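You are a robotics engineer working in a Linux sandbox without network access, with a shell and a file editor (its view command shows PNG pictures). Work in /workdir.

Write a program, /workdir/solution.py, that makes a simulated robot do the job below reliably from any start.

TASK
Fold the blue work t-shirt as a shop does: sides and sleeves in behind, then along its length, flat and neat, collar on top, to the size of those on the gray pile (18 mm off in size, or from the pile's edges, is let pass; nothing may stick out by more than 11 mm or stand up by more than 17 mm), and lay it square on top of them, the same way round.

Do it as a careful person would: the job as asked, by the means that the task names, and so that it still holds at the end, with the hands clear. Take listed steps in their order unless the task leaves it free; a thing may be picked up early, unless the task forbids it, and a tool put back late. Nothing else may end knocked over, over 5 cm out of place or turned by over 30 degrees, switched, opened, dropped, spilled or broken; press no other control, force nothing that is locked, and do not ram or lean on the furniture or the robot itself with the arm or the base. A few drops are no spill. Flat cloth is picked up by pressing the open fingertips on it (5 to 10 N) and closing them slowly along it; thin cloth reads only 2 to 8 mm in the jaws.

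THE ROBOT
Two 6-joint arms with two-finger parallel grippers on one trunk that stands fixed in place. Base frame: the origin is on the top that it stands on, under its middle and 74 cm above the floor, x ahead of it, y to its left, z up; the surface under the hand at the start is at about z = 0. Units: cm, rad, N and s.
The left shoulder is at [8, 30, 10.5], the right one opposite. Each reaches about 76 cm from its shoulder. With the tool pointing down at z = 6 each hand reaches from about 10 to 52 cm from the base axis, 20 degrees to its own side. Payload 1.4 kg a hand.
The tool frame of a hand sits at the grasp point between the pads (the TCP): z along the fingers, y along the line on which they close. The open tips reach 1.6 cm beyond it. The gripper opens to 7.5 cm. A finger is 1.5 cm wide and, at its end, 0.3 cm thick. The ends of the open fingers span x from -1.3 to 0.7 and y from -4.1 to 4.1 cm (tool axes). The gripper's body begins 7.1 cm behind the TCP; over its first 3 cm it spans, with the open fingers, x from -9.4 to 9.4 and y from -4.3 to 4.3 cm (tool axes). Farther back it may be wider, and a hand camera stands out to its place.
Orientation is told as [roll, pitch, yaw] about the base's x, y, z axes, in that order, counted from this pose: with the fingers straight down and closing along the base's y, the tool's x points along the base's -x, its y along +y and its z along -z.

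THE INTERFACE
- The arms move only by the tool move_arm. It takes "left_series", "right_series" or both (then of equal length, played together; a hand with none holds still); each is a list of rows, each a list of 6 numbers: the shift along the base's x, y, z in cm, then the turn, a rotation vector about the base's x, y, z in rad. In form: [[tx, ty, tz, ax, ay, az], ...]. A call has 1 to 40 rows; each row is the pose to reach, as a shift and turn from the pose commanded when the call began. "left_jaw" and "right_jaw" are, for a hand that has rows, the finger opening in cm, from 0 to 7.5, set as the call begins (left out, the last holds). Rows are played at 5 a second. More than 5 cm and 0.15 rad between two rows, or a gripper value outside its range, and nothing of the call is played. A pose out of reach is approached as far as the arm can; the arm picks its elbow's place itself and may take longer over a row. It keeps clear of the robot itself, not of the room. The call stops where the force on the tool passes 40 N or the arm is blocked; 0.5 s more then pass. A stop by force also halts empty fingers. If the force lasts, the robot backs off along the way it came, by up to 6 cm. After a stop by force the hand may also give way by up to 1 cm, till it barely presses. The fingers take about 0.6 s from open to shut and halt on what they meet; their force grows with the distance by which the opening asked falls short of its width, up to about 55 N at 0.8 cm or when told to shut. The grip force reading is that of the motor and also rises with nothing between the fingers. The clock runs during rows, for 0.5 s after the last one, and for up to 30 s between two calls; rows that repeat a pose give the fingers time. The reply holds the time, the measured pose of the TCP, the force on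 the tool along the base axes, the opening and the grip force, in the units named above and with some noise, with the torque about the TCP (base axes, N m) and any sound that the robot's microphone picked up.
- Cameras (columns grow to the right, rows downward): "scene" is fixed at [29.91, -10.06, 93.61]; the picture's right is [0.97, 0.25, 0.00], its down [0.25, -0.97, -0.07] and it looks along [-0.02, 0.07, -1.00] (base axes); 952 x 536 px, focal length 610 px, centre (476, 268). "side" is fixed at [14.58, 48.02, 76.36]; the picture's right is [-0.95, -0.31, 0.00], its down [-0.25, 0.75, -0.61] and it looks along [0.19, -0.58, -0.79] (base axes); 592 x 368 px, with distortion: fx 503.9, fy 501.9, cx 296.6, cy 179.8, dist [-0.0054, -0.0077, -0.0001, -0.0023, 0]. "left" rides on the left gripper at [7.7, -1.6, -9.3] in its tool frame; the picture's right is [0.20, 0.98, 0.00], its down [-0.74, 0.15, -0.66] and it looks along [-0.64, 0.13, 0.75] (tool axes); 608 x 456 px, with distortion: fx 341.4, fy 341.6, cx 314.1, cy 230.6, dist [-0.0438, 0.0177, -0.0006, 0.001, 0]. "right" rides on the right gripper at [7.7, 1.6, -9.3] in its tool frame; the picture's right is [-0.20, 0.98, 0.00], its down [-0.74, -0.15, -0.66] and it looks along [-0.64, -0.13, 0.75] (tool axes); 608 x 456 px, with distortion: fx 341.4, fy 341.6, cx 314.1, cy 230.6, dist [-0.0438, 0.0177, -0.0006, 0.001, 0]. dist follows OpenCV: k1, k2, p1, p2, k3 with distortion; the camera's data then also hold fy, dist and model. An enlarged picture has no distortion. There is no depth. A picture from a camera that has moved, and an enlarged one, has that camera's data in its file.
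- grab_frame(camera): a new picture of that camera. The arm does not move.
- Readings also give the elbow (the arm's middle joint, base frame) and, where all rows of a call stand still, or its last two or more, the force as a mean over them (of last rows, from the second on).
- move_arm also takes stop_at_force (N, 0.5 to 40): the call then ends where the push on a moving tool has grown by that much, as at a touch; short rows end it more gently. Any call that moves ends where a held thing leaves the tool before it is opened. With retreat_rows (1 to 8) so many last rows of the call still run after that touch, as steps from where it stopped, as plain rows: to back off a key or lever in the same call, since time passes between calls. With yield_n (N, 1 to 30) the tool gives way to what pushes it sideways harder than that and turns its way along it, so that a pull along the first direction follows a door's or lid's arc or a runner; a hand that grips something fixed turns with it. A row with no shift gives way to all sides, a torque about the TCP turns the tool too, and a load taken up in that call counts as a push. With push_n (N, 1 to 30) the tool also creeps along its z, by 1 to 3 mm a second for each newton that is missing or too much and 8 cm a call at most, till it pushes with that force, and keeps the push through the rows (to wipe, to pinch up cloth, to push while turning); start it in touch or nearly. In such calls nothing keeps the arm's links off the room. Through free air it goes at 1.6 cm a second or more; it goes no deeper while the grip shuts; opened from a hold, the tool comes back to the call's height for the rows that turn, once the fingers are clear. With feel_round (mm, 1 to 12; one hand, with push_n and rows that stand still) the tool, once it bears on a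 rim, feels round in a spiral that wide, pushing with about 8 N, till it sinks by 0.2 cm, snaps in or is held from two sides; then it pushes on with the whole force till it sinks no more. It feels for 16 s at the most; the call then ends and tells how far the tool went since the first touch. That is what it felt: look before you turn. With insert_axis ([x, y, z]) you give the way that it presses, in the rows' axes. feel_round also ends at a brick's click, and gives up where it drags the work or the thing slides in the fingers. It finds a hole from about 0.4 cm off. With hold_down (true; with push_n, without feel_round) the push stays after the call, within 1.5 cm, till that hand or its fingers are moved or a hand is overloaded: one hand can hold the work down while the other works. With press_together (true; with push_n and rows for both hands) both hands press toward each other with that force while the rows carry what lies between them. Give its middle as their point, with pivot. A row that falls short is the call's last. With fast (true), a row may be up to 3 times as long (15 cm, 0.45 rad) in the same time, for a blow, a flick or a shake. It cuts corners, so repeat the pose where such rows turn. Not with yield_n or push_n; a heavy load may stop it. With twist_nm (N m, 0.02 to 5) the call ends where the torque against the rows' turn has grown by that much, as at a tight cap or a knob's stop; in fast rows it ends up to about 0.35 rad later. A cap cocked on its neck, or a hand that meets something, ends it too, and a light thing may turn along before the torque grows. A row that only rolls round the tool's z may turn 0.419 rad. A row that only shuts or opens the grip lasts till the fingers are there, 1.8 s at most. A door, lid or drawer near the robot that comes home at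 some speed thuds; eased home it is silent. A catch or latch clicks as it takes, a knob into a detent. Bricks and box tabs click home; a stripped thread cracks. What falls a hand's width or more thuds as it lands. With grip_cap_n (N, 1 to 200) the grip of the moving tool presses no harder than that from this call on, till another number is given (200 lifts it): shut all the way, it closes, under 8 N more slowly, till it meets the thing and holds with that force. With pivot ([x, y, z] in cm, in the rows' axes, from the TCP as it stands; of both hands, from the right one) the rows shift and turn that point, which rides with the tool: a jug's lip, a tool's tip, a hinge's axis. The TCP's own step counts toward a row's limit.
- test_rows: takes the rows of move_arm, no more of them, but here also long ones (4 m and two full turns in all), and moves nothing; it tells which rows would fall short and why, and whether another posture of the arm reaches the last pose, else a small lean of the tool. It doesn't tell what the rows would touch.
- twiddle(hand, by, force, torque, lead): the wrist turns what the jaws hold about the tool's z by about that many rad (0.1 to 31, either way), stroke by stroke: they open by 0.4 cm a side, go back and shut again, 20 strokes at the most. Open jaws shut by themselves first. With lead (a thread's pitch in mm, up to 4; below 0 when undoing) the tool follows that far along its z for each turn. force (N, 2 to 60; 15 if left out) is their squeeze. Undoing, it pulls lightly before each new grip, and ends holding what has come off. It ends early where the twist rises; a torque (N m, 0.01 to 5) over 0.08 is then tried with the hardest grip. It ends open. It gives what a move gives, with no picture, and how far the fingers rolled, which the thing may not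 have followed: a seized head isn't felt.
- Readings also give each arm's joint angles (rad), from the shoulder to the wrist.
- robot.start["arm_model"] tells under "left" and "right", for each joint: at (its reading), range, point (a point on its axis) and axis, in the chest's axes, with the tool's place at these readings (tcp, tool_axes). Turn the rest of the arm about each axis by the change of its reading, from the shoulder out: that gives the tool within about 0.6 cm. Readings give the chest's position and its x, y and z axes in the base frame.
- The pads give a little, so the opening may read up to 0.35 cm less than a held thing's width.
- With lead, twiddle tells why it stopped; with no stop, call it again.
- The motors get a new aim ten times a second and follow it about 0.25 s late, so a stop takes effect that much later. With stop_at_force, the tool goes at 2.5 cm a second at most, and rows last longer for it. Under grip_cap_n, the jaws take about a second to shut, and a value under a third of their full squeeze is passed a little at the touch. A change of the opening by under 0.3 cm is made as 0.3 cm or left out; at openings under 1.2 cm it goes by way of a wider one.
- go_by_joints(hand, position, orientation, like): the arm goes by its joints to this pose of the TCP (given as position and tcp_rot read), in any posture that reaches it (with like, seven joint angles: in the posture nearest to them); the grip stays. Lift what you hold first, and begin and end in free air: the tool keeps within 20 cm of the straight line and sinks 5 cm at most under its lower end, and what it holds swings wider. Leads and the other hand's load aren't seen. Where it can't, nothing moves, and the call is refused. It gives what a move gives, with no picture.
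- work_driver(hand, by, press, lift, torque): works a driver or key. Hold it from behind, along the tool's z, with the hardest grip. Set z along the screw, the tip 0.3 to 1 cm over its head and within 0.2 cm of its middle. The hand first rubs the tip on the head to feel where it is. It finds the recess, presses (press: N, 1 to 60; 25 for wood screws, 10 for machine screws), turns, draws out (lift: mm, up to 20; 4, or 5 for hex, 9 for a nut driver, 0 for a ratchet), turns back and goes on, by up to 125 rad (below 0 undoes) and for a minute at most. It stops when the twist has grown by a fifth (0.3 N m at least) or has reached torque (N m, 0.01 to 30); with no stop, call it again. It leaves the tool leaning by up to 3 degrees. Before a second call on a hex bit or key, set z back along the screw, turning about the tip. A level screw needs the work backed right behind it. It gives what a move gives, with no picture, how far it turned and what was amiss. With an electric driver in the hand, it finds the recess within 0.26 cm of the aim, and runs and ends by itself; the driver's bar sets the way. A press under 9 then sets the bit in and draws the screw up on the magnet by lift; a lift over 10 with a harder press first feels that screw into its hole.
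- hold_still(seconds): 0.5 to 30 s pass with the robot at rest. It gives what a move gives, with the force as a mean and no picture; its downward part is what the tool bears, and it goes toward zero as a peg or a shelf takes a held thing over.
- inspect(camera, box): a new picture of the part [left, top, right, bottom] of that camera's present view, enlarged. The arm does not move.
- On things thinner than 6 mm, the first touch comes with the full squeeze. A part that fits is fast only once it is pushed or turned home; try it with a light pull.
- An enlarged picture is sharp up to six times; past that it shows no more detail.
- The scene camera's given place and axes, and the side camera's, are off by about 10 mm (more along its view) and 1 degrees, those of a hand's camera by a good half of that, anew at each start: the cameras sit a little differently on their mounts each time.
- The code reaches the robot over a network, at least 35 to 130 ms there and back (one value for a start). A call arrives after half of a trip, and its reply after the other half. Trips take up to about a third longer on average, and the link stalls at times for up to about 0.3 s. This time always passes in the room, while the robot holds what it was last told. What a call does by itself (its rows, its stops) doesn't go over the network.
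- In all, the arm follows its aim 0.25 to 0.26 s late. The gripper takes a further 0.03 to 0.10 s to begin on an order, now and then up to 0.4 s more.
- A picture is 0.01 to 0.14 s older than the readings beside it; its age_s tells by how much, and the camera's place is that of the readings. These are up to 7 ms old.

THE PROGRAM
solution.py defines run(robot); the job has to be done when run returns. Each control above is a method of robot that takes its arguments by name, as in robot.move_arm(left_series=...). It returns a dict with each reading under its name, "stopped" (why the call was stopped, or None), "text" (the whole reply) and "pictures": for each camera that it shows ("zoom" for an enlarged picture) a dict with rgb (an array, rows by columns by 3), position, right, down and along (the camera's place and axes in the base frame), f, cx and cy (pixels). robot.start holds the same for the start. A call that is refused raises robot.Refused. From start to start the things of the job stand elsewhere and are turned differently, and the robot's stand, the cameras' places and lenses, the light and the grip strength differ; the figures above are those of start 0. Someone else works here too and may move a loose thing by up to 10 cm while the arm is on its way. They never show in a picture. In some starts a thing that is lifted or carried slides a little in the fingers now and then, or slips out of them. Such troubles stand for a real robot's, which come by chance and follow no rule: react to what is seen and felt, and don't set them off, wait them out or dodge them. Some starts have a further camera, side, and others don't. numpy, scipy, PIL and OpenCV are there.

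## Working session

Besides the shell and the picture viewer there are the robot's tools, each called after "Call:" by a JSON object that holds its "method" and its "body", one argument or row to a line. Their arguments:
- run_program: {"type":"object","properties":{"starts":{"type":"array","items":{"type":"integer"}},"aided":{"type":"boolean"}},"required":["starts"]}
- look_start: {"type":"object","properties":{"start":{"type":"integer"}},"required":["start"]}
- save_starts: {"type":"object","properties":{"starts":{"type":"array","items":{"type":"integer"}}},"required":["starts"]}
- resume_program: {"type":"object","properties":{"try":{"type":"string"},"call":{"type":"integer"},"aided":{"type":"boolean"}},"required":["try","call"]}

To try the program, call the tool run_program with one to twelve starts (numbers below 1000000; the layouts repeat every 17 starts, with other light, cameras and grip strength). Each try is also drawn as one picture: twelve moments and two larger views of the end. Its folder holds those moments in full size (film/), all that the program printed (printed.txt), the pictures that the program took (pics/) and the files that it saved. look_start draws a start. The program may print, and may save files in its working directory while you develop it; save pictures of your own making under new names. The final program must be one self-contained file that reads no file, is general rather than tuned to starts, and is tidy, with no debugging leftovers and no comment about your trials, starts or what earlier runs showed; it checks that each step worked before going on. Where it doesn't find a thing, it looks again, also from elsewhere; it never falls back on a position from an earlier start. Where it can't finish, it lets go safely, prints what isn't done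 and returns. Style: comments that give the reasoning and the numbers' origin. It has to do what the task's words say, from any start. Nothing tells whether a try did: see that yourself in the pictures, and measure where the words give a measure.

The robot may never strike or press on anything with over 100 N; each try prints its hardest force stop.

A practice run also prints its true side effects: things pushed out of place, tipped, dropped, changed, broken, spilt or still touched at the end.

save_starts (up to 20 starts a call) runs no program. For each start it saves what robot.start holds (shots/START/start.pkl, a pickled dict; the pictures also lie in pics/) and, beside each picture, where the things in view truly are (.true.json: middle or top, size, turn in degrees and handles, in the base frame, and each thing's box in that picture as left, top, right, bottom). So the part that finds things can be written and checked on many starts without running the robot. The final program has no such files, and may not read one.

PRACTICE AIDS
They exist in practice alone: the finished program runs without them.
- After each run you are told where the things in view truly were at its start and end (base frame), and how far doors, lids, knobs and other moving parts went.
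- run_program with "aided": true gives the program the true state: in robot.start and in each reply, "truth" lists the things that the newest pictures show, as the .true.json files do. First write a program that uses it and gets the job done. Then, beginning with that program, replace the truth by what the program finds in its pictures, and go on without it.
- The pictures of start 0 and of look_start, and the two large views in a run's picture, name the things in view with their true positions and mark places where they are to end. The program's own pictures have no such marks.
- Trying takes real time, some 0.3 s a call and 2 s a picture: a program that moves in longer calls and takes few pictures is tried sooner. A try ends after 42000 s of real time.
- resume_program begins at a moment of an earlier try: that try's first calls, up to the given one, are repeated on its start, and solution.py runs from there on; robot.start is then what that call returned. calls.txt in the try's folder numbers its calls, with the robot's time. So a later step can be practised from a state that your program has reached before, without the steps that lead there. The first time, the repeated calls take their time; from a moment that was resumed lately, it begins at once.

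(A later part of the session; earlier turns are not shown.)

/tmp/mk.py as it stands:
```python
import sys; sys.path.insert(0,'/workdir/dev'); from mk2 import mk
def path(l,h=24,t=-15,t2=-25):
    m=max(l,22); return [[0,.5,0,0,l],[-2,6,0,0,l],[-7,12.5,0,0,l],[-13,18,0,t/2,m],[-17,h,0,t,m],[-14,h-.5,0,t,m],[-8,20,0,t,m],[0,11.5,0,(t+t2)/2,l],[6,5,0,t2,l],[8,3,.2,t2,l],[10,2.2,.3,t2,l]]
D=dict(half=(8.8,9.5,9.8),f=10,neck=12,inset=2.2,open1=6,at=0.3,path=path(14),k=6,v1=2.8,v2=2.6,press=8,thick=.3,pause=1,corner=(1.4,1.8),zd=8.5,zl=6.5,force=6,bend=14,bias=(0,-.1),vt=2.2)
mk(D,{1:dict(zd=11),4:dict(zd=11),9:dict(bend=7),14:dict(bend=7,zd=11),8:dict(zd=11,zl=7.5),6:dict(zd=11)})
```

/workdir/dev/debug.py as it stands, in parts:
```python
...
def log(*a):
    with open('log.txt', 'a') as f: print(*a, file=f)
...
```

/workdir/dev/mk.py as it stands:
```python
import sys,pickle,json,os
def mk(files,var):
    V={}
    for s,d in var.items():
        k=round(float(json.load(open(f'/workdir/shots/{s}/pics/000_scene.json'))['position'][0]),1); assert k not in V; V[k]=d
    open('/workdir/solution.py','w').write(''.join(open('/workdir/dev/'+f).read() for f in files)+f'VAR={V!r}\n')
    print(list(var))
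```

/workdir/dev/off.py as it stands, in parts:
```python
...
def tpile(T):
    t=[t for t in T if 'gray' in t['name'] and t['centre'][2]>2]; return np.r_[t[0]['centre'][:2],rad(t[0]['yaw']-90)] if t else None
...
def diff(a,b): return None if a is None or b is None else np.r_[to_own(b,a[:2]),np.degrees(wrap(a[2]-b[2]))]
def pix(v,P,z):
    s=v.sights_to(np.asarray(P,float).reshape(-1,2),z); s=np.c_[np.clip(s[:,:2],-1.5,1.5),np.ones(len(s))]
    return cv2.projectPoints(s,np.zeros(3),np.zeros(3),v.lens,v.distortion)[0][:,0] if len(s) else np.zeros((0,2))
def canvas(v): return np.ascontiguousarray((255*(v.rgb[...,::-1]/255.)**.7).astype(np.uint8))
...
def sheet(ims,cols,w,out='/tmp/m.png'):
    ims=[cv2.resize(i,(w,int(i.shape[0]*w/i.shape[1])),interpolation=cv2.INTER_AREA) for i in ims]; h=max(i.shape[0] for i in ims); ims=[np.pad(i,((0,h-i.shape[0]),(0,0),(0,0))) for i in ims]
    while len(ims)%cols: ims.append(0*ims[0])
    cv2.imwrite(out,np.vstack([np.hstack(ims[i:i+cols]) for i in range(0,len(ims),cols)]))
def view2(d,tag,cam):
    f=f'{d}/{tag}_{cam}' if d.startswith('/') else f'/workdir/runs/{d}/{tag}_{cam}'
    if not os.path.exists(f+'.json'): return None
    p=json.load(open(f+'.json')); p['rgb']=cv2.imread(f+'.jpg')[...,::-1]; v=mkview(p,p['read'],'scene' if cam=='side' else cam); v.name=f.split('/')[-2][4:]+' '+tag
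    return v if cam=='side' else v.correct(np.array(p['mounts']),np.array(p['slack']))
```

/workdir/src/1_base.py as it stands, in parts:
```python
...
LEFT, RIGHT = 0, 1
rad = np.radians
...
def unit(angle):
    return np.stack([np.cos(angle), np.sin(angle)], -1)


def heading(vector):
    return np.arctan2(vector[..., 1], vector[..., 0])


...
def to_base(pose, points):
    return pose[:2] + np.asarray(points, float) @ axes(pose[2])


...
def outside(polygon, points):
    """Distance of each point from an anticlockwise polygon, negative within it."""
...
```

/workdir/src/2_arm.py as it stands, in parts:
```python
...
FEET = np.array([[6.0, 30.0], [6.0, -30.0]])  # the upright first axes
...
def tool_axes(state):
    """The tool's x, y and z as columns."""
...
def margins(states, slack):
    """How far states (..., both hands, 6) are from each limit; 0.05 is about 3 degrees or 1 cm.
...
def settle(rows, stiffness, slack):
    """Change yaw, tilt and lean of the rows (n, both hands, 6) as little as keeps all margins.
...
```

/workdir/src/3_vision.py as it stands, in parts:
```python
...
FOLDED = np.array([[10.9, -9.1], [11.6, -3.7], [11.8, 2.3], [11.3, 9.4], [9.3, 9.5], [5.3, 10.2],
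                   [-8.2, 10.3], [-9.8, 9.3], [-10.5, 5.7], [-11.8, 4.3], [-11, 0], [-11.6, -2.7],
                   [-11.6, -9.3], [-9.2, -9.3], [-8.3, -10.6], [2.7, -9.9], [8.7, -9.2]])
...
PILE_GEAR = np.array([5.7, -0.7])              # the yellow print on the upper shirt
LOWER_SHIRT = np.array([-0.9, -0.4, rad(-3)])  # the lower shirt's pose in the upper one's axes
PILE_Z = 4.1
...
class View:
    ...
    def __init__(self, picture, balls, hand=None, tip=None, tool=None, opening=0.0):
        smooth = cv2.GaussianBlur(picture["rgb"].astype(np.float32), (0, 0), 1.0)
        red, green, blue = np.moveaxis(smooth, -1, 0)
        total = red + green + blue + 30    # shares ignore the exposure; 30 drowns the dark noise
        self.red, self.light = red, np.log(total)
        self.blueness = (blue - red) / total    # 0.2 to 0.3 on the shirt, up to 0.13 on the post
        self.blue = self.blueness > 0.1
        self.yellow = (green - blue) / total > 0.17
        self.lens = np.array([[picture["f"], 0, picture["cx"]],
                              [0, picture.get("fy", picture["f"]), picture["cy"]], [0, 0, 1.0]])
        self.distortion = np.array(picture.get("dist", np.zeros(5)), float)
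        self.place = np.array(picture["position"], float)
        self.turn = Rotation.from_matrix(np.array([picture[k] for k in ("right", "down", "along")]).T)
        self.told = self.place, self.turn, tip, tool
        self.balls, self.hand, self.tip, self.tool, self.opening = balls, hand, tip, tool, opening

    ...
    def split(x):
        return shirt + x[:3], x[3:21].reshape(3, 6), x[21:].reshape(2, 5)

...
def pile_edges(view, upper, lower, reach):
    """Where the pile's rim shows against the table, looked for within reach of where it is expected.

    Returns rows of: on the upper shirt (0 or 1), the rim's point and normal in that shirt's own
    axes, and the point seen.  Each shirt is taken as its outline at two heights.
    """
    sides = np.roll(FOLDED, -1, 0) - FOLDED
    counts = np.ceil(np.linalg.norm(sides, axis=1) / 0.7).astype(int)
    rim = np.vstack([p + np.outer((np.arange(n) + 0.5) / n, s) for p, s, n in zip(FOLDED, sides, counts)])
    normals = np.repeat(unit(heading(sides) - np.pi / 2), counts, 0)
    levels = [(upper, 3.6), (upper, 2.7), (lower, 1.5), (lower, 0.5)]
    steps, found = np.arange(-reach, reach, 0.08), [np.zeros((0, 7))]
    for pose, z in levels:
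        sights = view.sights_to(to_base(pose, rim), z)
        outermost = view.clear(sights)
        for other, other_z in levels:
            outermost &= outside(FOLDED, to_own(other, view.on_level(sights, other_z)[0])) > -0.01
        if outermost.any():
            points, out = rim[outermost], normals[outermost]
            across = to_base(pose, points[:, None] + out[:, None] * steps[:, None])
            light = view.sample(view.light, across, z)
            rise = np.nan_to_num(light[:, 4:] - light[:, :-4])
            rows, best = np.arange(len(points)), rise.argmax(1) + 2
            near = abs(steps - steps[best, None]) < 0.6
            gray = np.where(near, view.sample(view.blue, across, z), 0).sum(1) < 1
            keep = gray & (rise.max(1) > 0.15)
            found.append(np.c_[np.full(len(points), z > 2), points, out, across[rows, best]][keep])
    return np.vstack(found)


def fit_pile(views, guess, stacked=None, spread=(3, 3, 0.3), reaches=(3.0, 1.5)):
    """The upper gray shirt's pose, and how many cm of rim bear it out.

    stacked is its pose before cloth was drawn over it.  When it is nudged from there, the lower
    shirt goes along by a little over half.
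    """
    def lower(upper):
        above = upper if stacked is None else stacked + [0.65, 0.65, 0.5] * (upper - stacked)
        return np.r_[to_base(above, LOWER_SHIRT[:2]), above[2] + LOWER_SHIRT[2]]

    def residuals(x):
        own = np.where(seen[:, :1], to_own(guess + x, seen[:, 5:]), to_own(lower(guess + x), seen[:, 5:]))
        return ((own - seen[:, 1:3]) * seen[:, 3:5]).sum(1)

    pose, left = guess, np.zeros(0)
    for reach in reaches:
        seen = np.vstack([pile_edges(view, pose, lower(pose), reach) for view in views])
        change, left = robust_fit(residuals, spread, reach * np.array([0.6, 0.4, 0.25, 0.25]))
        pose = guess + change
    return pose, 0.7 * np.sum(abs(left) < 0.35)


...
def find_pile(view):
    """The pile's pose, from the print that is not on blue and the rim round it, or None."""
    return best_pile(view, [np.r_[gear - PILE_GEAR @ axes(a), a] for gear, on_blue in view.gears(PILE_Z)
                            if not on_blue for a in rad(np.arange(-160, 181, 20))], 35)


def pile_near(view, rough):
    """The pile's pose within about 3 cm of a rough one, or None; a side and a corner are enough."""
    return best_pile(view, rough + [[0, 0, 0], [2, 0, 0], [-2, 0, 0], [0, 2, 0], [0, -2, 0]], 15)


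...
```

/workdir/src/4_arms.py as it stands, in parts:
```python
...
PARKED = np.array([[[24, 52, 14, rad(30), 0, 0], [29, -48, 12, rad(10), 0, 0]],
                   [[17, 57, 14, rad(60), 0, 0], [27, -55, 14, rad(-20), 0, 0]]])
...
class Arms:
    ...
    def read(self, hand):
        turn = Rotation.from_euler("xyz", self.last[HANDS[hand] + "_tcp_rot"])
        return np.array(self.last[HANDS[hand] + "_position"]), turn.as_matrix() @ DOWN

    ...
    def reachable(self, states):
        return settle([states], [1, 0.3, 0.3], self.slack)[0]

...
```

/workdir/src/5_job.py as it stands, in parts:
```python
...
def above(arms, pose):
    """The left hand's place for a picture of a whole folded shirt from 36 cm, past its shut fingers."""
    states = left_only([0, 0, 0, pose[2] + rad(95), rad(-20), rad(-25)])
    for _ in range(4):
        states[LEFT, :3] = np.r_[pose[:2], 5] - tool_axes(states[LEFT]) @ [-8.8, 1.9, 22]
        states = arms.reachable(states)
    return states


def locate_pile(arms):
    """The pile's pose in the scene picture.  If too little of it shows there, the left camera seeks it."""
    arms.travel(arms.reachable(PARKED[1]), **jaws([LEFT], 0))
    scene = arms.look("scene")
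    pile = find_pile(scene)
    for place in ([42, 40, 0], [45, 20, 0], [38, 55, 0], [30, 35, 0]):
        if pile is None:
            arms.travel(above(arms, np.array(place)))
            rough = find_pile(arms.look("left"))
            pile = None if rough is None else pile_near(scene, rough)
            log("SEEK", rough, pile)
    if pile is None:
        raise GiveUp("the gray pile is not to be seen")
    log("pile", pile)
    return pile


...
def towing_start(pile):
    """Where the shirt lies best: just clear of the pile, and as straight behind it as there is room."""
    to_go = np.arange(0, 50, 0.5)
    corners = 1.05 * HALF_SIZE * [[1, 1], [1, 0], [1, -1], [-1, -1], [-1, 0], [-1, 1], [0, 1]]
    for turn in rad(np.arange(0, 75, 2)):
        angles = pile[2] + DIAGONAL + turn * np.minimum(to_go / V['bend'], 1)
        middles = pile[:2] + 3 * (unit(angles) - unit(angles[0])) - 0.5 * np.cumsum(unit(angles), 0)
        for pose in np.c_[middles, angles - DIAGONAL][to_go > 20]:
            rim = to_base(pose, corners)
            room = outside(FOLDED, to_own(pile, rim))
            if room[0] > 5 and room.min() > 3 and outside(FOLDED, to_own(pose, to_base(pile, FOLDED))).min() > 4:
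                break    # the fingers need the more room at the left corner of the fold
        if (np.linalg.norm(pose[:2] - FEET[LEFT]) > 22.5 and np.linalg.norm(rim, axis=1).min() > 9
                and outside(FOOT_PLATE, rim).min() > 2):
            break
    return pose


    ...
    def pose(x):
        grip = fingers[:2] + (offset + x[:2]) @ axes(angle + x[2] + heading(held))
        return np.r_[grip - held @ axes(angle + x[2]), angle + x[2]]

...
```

```bash
cd /workdir; (timeout 560 python3 dev/fake2.py 0 1 2 3 4 5 6 7 8 > /tmp/o1 2>&1 &  timeout 560 python3 dev/fake2.py 9 10 11 12 13 14 15 16 > /tmp/o2 2>&1; wait); cat /tmp/o1 /tmp/o2; grep -h '^start' /tmp/f{?,1[0-6]}/log.txt; grep -E '^(DRAG|package)' /tmp/f10/log.txt
```

```text
Done: the folded shirt lies on the pile.
0 t 156 cpu 12.6 JUDGE both [ 0.23 -0.86] 2.2 size [24.46 20.76]
Done: the folded shirt lies on the pile.
1 t 158 cpu 12.9 JUDGE both [-0.41 -0.43] 0.7 size [23.76 20.63]
Done: the folded shirt lies on the pile.
2 t 159 cpu 11.6 JUDGE both [ 0.18 -0.23] 0.5 size [24.14 20.74]
Done: the folded shirt lies on the pile.
3 t 158 cpu 9.5 JUDGE both [ 0.32 -0.56] 0.2 size [24.01 20.56]
Done: the folded shirt lies on the pile.
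4 t 157 cpu 9.0 JUDGE both [ 0.13 -0.72] 1.0 size [23.89 20.61]
Done: the folded shirt lies on the pile.
5 t 158 cpu 8.6 JUDGE both [ 0.   -0.27] 0.3 size [23.84 20.63]
Not done: laying it square on the pile (the folded shirt is not to be seen).
6 t 138 cpu 7.6 
    [67] p travel<lay_on_pile<g n=12 t=107.8 real=6 !! margin -0.06 at 9:1 
    [69] p travel<observe<approach n=14 t=112.3 real=7 !! margin -0.00 at 3:1 
    [75] p slide<lay_on_pile<g n=19 t=124.0 real=7 !! margin -0.05 at 19:5 
    [77] p slide<lay_on_pile<g n=5 t=126.5 real=7 !! margin -0.05 at 0:5 
    [78] d travel<observe<approach n=28 t=133.9 real=8 !! margin -0.10 at 13:4
Done: the folded shirt lies on the pile.
7 t 158 cpu 10.9 JUDGE both [-0.26 -0.29] 0.6 size [23.85 20.64]
Done: the folded shirt lies on the pile.
8 t 158 cpu 10.1 JUDGE both [-0.27 -0.34] 0.6 size [23.77 20.68]
Done: the folded shirt lies on the pile.
9 t 156 cpu 12.1 JUDGE both [ 0.39 -0.91] 1.8 size [24.52 20.3 ]
Done: the folded shirt lies on the pile.
10 t 157 cpu 12.8 JUDGE both [ 0.55 -0.76] 0.1 size [24.15 20.13]
Done: the folded shirt lies on the pile.
11 t 156 cpu 11.7 JUDGE both [-0.2  -0.74] 1.5 size [23.93 20.85]
Done: the folded shirt lies on the pile.
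12 t 158 cpu 8.9 JUDGE both [-0.24 -0.23] 0.4 size [23.82 20.75]
Done: the folded shirt lies on the pile.
13 t 157 cpu 8.5 JUDGE both [-0.14 -0.72] 1.7 size [24.24 20.88]
Done: the folded shirt lies on the pile.
14 t 157 cpu 11.8 JUDGE both [ 0.64 -0.96] 1.2 size [24.35 20.44]
Done: the folded shirt lies on the pile.
15 t 157 cpu 11.2 JUDGE both [-0.08 -0.81] 2.4 size [24.01 21.  ]
Done: the folded shirt lies on the pile.
16 t 158 cpu 13.0 JUDGE both [-0.33 -0.18] 0.4 size [23.73 21.02]
start [21.01 10.06  0.24]
start [26.21  8.68  0.33]
start [25.07  8.46  0.16]
start [26.01 -5.28  0.52]
start [23.65  9.64  0.26]
start [19.8   8.32  0.21]
start [ 4.45  6.75 -0.3 ]
start [26.61  8.3   0.33]
start [32.45  6.33  0.49]
start [19.63 10.64  0.32]
start [19.43 10.02  0.56]
start [23.49  9.4   0.24]
start [22.16  8.28  0.26]
start [22.93  9.39  0.23]
start [27.89 12.31  0.35]
start [27.69 13.33  0.37]
start [29.51  8.55  0.45]
package [19.48 10.  ] 31.863569100998276 24.08126434043907 [20.67 20.72]
DRAG expected 53.9 seen 53.5 middle [ -4.01 -30.62] offset [-0.04  0.01] 112 110
DRAG expected 56.0 seen 55.8 middle [ -6.34 -17.16] offset [-0.29 -0.04] 109 90
DRAG expected 43.7 seen 44.5 middle [-6.34 -9.88] offset [-0.43 -0.19] 101 79
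DRAG expected 27.2 seen 26.1 middle [-4.92 -4.63] offset [ 0.29 -0.14] 107 88
DRAG expected 7.0 seen 10.0 middle [-2.19 -2.95] offset [ 0.17 -0.06] 114 112
DRAG expected 0.0 seen 1.8 middle [ 0.33 -0.65] offset [-0.01 -0.02] 106 106
DRAG expected 0.0 seen 0.3 middle [ 0.51 -0.62] offset [-0.    0.01] 100 100
```

```bash
cd /workdir; sed -i 's/reach \* np.array(\[0.6, 0.4, 0.25, 0.25\]))/np.maximum(reach * np.array([0.6, 0.4, 0.25, 0.25]), 0.7))/' src/3_vision.py; cat > /tmp/t2.py <<'E'
exec(open('/workdir/dev/off.py').read())
ims=[]
for r in sorted(glob.glob('/workdir/runs/012_start*')):
    v=view2(r,sorted(glob.glob(r+'/p03_scene.json')+glob.glob(r+'/s0[45]_scene.json')+glob.glob(r+'/z01_scene.json'))[0].split('/')[-1][:3],'scene'); tp=tpile(v.truth); t=time.time(); p=find_pile(v); t=time.time()-t
    print(v.name,diff(p,tp),round(t,1),None if p is None else fit_pile([v],p,reaches=(1,))[1].round(),*[diff(pile_near(v,tp+d),tp) for d in ([2,2,.08],[-2.5,1,-.08],[1,-3,.05])])
    p=pile_near(v,tp); lo=np.r_[to_base(p,LOWER_SHIRT[:2]),p[2]+LOWER_SHIRT[2]]; c=np.int32(pix(v,p[:2],4)[0]); k=3
    im=cv2.resize(canvas(v),None,fx=k,fy=k,interpolation=cv2.INTER_CUBIC)
    for q,z,col in ((p,3.6,(0,0,255)),(lo,.5,(0,255,0))):
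        cv2.polylines(im,[np.int32((pix(v,to_base(q,FOLDED),z)+.5)*k)],True,col,1)
    ims.append(np.pad(im,((150*k,0),(0,0),(0,0)))[(c[1]+30)*k:(c[1]+270)*k,(c[0]-130)*k:(c[0]+130)*k])
sheet(ims,4,470)
E
timeout 500 python3 /tmp/t2.py
```

```text
start0 p03 None 1.0 None [-0.37  1.09  2.15] [-0.81  1.01  1.33] [-0.55  1.09  2.19]
start1 p03 [-0.53  1.25  0.57] 1.1 64.0 [-0.31  1.26  0.61] [-0.64  1.25  0.43] [-0.44  1.24  0.61]
start10 p03 [ 0.94  0.14 -1.78] 0.9 63.0 [ 0.94  0.14 -1.64] [ 0.9   0.13 -1.97] [ 1.24  0.13 -1.27]
start12 p03 [-0.88 -0.52  0.26] 0.7 64.0 [-0.51 -0.52  0.25] [-0.99 -0.53  0.04] [-0.96 -0.53  0.14]
start14 s04 [-0.69  0.67  5.5 ] 0.7 36.0 [-0.63  0.78  5.38] [-0.82  0.73  5.14] [-0.51  0.06  2.6 ]
start2 p03 [-1.02 -0.51  0.59] 0.7 38.0 [-0.83 -0.46  0.69] [-1.28 -0.49 -0.19] [-0.92 -0.52  0.46]
start3 p03 [-0.16  0.56 -0.06] 0.9 64.0 [-0.06  0.55 -0.13] [-0.34  0.58 -0.36] [-0.07  0.56 -0.11]
start4 p03 [-2.05 -0.21  0.7 ] 0.8 62.0 [-1.75 -0.19  1.59] [-2.1  -0.21  0.8 ] [-1.81 -0.26  1.63]
start5 p03 [-0.06  0.12 -0.5 ] 0.8 36.0 [-0.04  0.12 -0.46] [-0.06  0.12 -0.52] [-0.01  0.12 -0.47]
start7 p03 [-0.41  0.03 -0.18] 0.8 65.0 [-0.3   0.03 -0.06] [-0.47  0.03 -0.34] [-0.45  0.03 -0.32]
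start8 p03 [-0.12 -0.48  0.73] 1.0 65.0 [-0.08 -0.49  0.8 ] [-0.17 -0.49  0.73] [-0.11 -0.49  0.74]
start9 p03 None 1.1 None [0.14 1.28 5.49] [0.12 0.38 0.13] [0.33 0.34 0.19]
```

View /tmp/m.png

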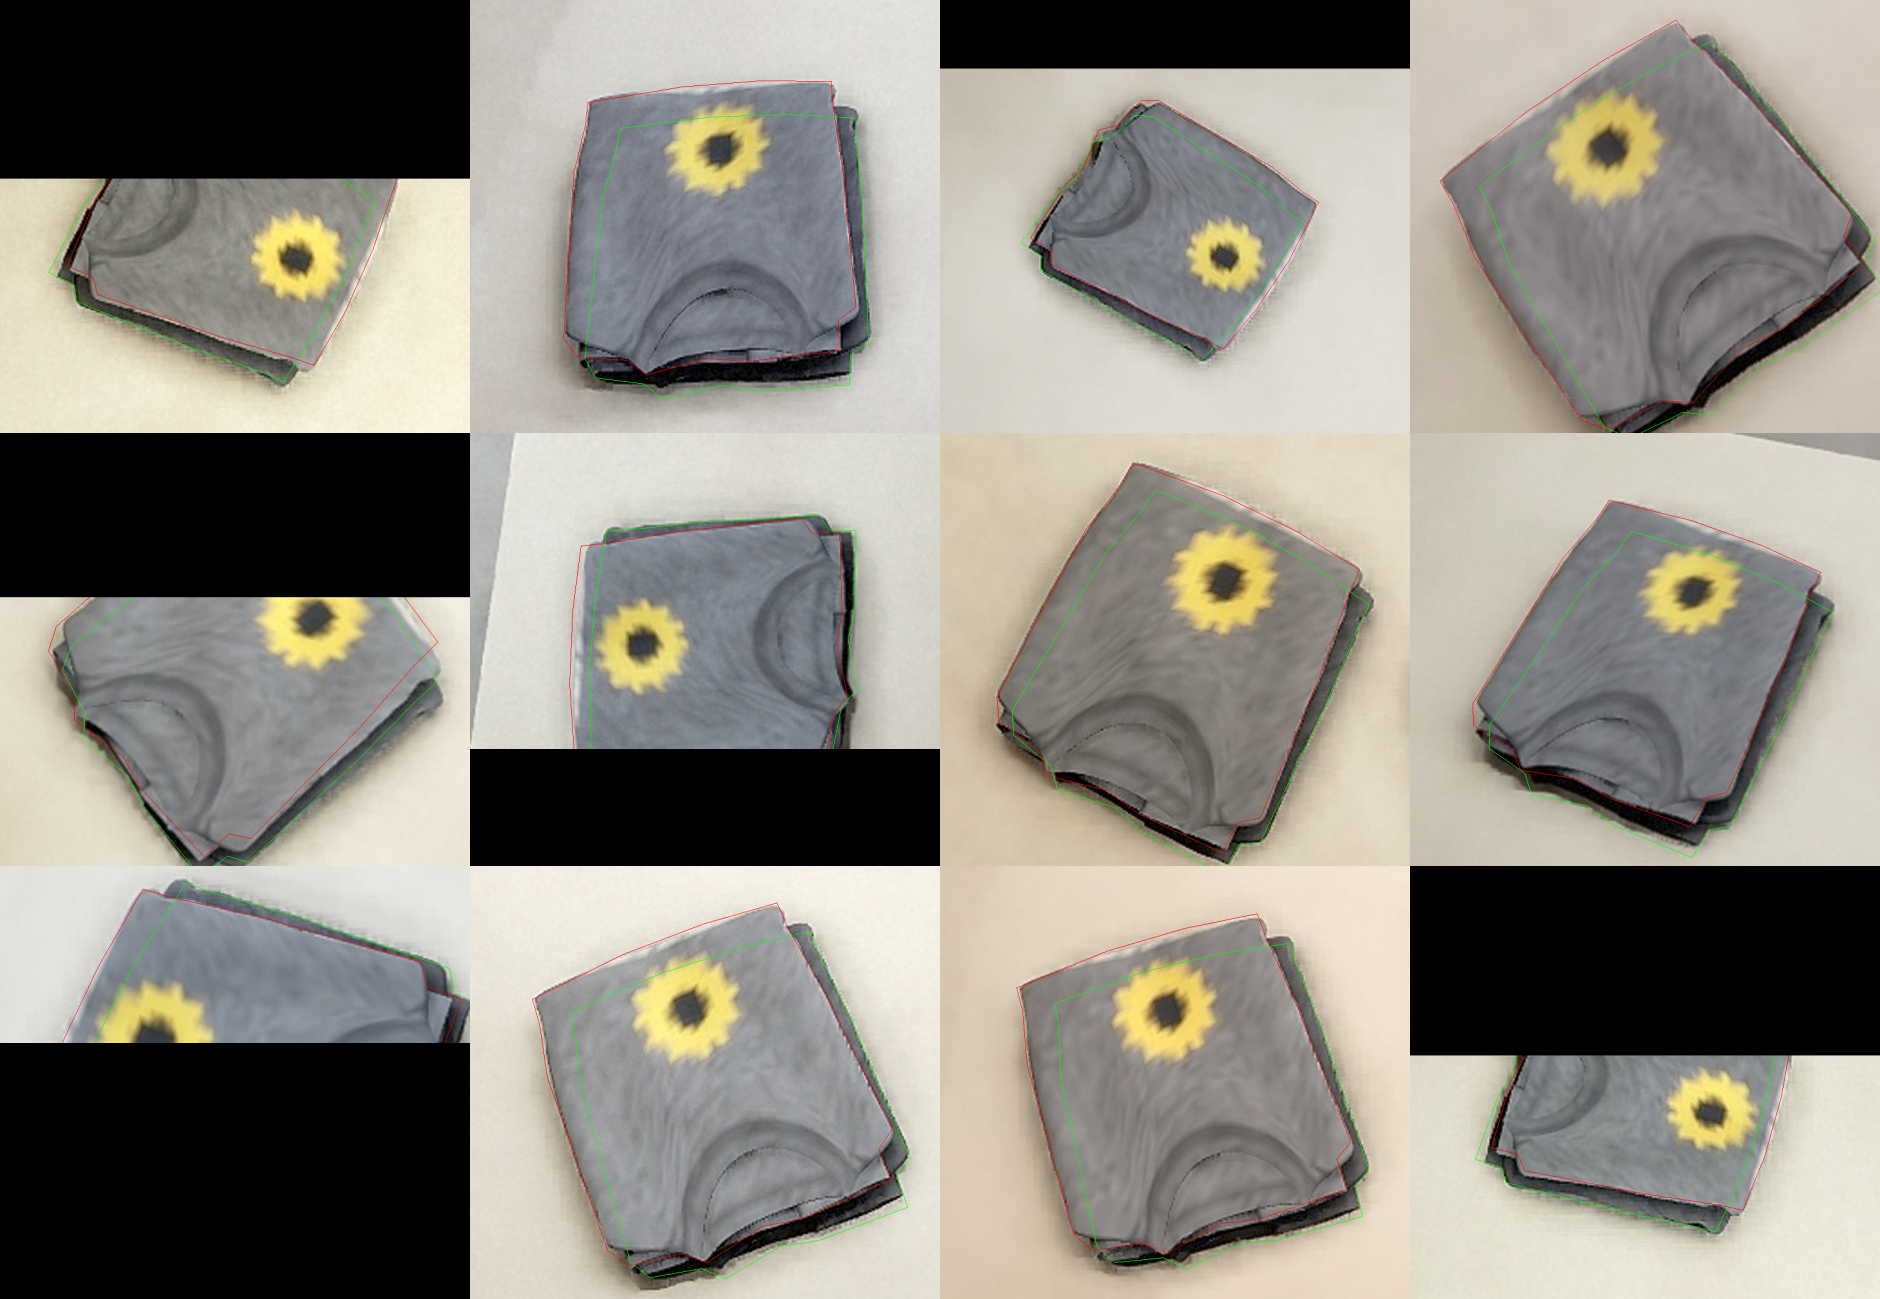

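```bash
cd /workdir; python3 - <<'E'
p='src/3_vision.py'; s=open(p).read()
s=s.replace("self.red, self.light = red, np.log(total)","self.red, self.light = red, total")
s=s.replace("rise = np.nan_to_num(light[:, 4:] - light[:, :-4])","rise = np.nan_to_num(light[:, 4:] - light[:, :-4]) / np.nan_to_num(light, nan=1).max(1, keepdims=True)")
s=s.replace("rise.max(1) > 0.15","rise.max(1) > 0.12").replace("LOWER_SHIRT = np.array([-0.9, -0.4","LOWER_SHIRT = np.array([-0.6, -0.4").replace("rad(np.arange(-160, 181, 20))], 35)","rad(np.arange(-160, 181, 20))], 30)")
s=s.replace("return pose, 0.7 * np.sum(abs(left) < 0.35)","return pose, 0.7 * np.sum(abs(left) < 0.45)")
open(p,'w').write(s)
p='src/5_job.py'; s=open(p).read()
s=s.replace("np.linalg.norm(rim, axis=1).min() > 9\n","outside(rim, np.zeros((1, 2)))[0] > 9\n")
open(p,'w').write(s)
E
timeout 500 python3 /tmp/t2.py; python3 /tmp/mk.py; timeout 200 python3 dev/fake2.py 6 3;  grep -h '^start' /tmp/f6/log.txt
```

```text
start0 p03 [-0.7   0.83  1.26] 0.9 48.0 [-0.66  0.87  1.33] [-0.74  0.83  0.97] [-0.68  0.83  1.17]
start1 p03 [-0.66  1.24  0.48] 1.0 78.0 [-0.6   1.24  0.45] [-0.68  1.24  0.39] [-0.63  1.24  0.47]
start10 p03 [ 0.77  0.13 -1.85] 1.0 80.0 [ 0.8   0.13 -1.75] [ 0.79  0.13 -1.83] [ 0.93  0.1  -1.42]
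start12 p03 [-0.98 -0.54  0.21] 1.0 81.0 [-0.96 -0.54  0.19] [-1.02 -0.54  0.19] [-1.   -0.54  0.22]
start14 s04 [-0.92 -0.22  1.51] 0.9 46.0 [-0.82 -0.08  1.13] [-0.92 -0.13  0.81] [-0.87 -0.17  0.79]
start2 p03 [-1.21 -0.54  0.36] 1.0 55.0 [-1.16 -0.51  0.22] [-1.19 -0.53  0.09] [-1.2  -0.53  0.27]
start3 p03 [-0.31  0.55  0.08] 1.0 87.0 [-0.29  0.55 -0.05] [-0.35  0.56 -0.11] [-0.29  0.55 -0.05]
start4 p03 [-2.18 -0.3   0.61] 0.8 85.0 [-2.19 -0.3   0.87] [-2.19 -0.31  0.86] [-2.18 -0.31  0.9 ]
start5 p03 [-0.08  0.09 -0.34] 1.1 40.0 [-0.08  0.08 -0.28] [-0.13  0.09 -0.41] [-0.08  0.09 -0.33]
start7 p03 [-0.58  0.05 -0.7 ] 1.0 76.0 [-0.41  0.05 -0.5 ] [-0.57  0.04 -0.44] [-0.59  0.03 -0.27]
start8 p03 [-0.29 -0.5   0.5 ] 0.7 80.0 [-0.25 -0.5   0.36] [-0.31 -0.5   0.48] [-0.29 -0.5   0.51]
start9 p03 [0.08 0.13 0.37] 0.7 52.0 [0.08 0.15 0.49] [0.08 0.13 0.42] [0.08 0.12 0.42]
[1, 4, 9, 14, 8, 6] []
Done: the folded shirt lies on the pile.
6 t 167 cpu 7.7 
    [67] p travel<lay_on_pile<g n=12 t=107.8 real=5 !! margin -0.06 at 9:1 
    [109] e travel<judge<g n=35 t=158.8 real=7 !! margin -0.13 at 34:3 
    [112] e travel<judge<g n=13 t=164.7 real=8 !! margin -0.06 at 3:1 JUDGE both [ 0.45 -0.34] -0.5 size [23.91 20.78]
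Done: the folded shirt lies on the pile.
3 t 157 cpu 7.7 JUDGE both [ 0.2  -0.53] 1.5 size [24.23 20.92]
start [23.79 -7.22  0.68]
```

```bash
cd /workdir; cat > /tmp/t3.py <<'E'
exec(open('/workdir/dev/off.py').read())
exec(open('/workdir/src/4_arms.py').read())
def left_only(s): return np.array([s,PARKED[0,1]])
sl=np.zeros((2,5))
for yaw,tilt,lean in ((85,-20,-25),(85,-10,-25),(85,0,-25),(80,-5,-30),(95,-5,-25)):
  print(yaw,tilt,lean)
  for p in ([37.7,22.2],[36.2,38.5],[43,24.5],[44,41],[48.3,37.5],[38,55]):
    p=np.array(p); st=left_only([0,0,0,heading(p-FEET[0])+rad(yaw),rad(tilt),rad(lean)])
    for _ in range(4):
        st[0,:3]=np.r_[p,5]-tool_axes(st[0])@[-8.8,1.9,22]; st=settle([st],[1,.3,.3],sl)[0]
    cam=st[0,:3]+tool_axes(st[0])@[7.7,-1.6,-11]; m=margins(st,sl)
    print('  ',p,st[0,:3],np.degrees(st[0,3:]).round(),'cam',cam-np.r_[p,5],m.min().round(2),m.argmin())
E
timeout 100 python3 /tmp/t3.py
```

```text
85 -20 -25
   [37.7 22.2] [19.61 16.51 19.33] [ 71. -66.  -7.] cam [-29.77  -8.21  20.67] 0.08 3
   [36.2 38.5] [22.44 32.09 23.29] [105. -44.  -8.] cam [-19.07 -14.23  27.96] 0.08 1
   [43.  24.5] [31.38 26.   25.68] [ 79. -34. -20.] cam [-18.15  -0.79  32.3 ] 0.12 1
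   [44 41] [33.04 38.   25.88] [103. -33. -21.] cam [-15.84  -7.54  32.65] 0.13 1
   [48.3 37.5] [37.14 36.01 25.94] [ 97. -33. -21.] cam [-16.48  -5.3   32.77] 0.16 9
   [38 55] [28.92 48.26 25.91] [125. -33. -21.] cam [-11.94 -12.7   32.71] 0.14 1
85 -10 -25
   [37.7 22.2] [18.75 23.58 19.28] [ 27. -26.  -2.] cam [-27.09   1.2   25.08] -0.07 1
   [36.2 38.5] [23.07 32.47 23.87] [105. -44. -10.] cam [-18.59 -13.44  28.78] 0.08 1
   [43.  24.5] [31.8  25.51 25.94] [ 79. -33. -19.] cam [-17.44  -1.55  32.66] 0.12 1
   [44 41] [33.39 37.53 25.99] [104. -33. -20.] cam [-15.23  -8.23  32.77] 0.15 1
   [48.3 37.5] [37.05 35.36 25.83] [ 98. -33. -20.] cam [-16.56  -6.28  32.56] 0.16 9
   [38 55] [29.34 47.86 25.96] [126. -33. -20.] cam [-11.23 -13.27  32.73] 0.16 9
85 0 -25
   [37.7 22.2] [20.68 26.38 21.06] [ 60. -51.  15.] cam [-27.02  -2.06  22.69] 0.01 1
   [36.2 38.5] [23.52 32.63 24.23] [106. -43. -11.] cam [-18.14 -12.97  29.36] 0.08 1
   [43.  24.5] [32.   25.29 26.06] [ 80. -32. -19.] cam [-17.07  -1.89  32.84] 0.12 1
   [44 41] [33.42 37.26 25.96] [105. -33. -19.] cam [-15.13  -8.63  32.71] 0.16 9
   [48.3 37.5] [36.64 34.99 25.56] [ 98. -35. -20.] cam [-17.14  -6.85  32.14] 0.16 9
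   [38 55] [29.39 47.53 25.86] [126. -33. -20.] cam [-11.12 -13.74  32.57] 0.16 9
80 -5 -30
   [37.7 22.2] [18.05 18.41 17.83] [ 44. -38. -23.] cam [-26.39  -0.84  24.17] 0.03 1
   [36.2 38.5] [21.93 32.07 22.89] [103. -44.  -4.] cam [-19.41 -14.62  27.34] 0.08 1
   [43.  24.5] [30.64 26.53 25.2 ] [ 76. -36. -19.] cam [-19.44   0.05  31.55] 0.11 1
   [44 41] [31.81 38.09 25.2 ] [100. -36. -20.] cam [-17.89  -7.44  31.59] 0.15 1
   [48.3 37.5] [35.38 36.01 24.9 ] [ 94. -38. -21.] cam [-19.34  -5.33  31.16] 0.16 9
   [38 55] [27.54 47.78 25.09] [122. -37. -20.] cam [-14.2  -13.54  31.44] 0.16 9
95 -5 -25
   [37.7 22.2] [24.26 26.05 24.22] [ 85. -54. -22.] cam [-23.32   1.75  28.22] 0.07 1
   [36.2 38.5] [25.09 33.08 25.3 ] [114. -38. -19.] cam [-15.78 -11.48  31.45] 0.09 1
   [43.  24.5] [33.39 25.12 26.73] [ 89. -29. -23.] cam [-14.53  -2.11  34.03] 0.12 1
   [44 41] [34.96 37.75 26.74] [114. -28. -23.] cam [-12.4   -7.67  34.07] 0.15 1
   [48.3 37.5] [38.52 35.27 26.55] [108. -29. -24.] cam [-13.84  -6.25  33.81] 0.16 9
   [38 55] [30.7 48.6 26.7] [135. -29. -24.] cam [ -8.83 -11.77  34.02] 0.16 9
```

```bash
cd /workdir; python3 - <<'E'
p='src/5_job.py'; s=open(p).read()
a=s.index('    states = left_only([0, 0, 0, pose[2] + rad(95)'); b=s.index('def locate_pile')
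s=s[:a]+'''    away = pose[:2] - FEET[LEFT]
    place = FEET[LEFT] + max(np.linalg.norm(away) - 9, 27) * unit(heading(away))
    return arms.reachable(left_only(np.r_[place, 26, heading(away) + rad(100), rad(-28), rad(-23)]))


'''+s[b:]
open(p,'w').write(s)
E
python3 /tmp/mk.py; timeout 200 python3 dev/fake2.py 6 10 0
```

```text
[1, 4, 9, 14, 8, 6] []
Done: the folded shirt lies on the pile.
6 t 160 cpu 7.5 JUDGE both [ 0.39 -0.31] -0.4 size [23.93 20.72]
Done: the folded shirt lies on the pile.
10 t 161 cpu 7.7 JUDGE both [ 0.55 -0.9 ] 0.0 size [24.19 20.32]
Done: the folded shirt lies on the pile.
0 t 158 cpu 8.0 JUDGE both [ 0.28 -0.85] 2.1 size [24.41 20.7 ]
```

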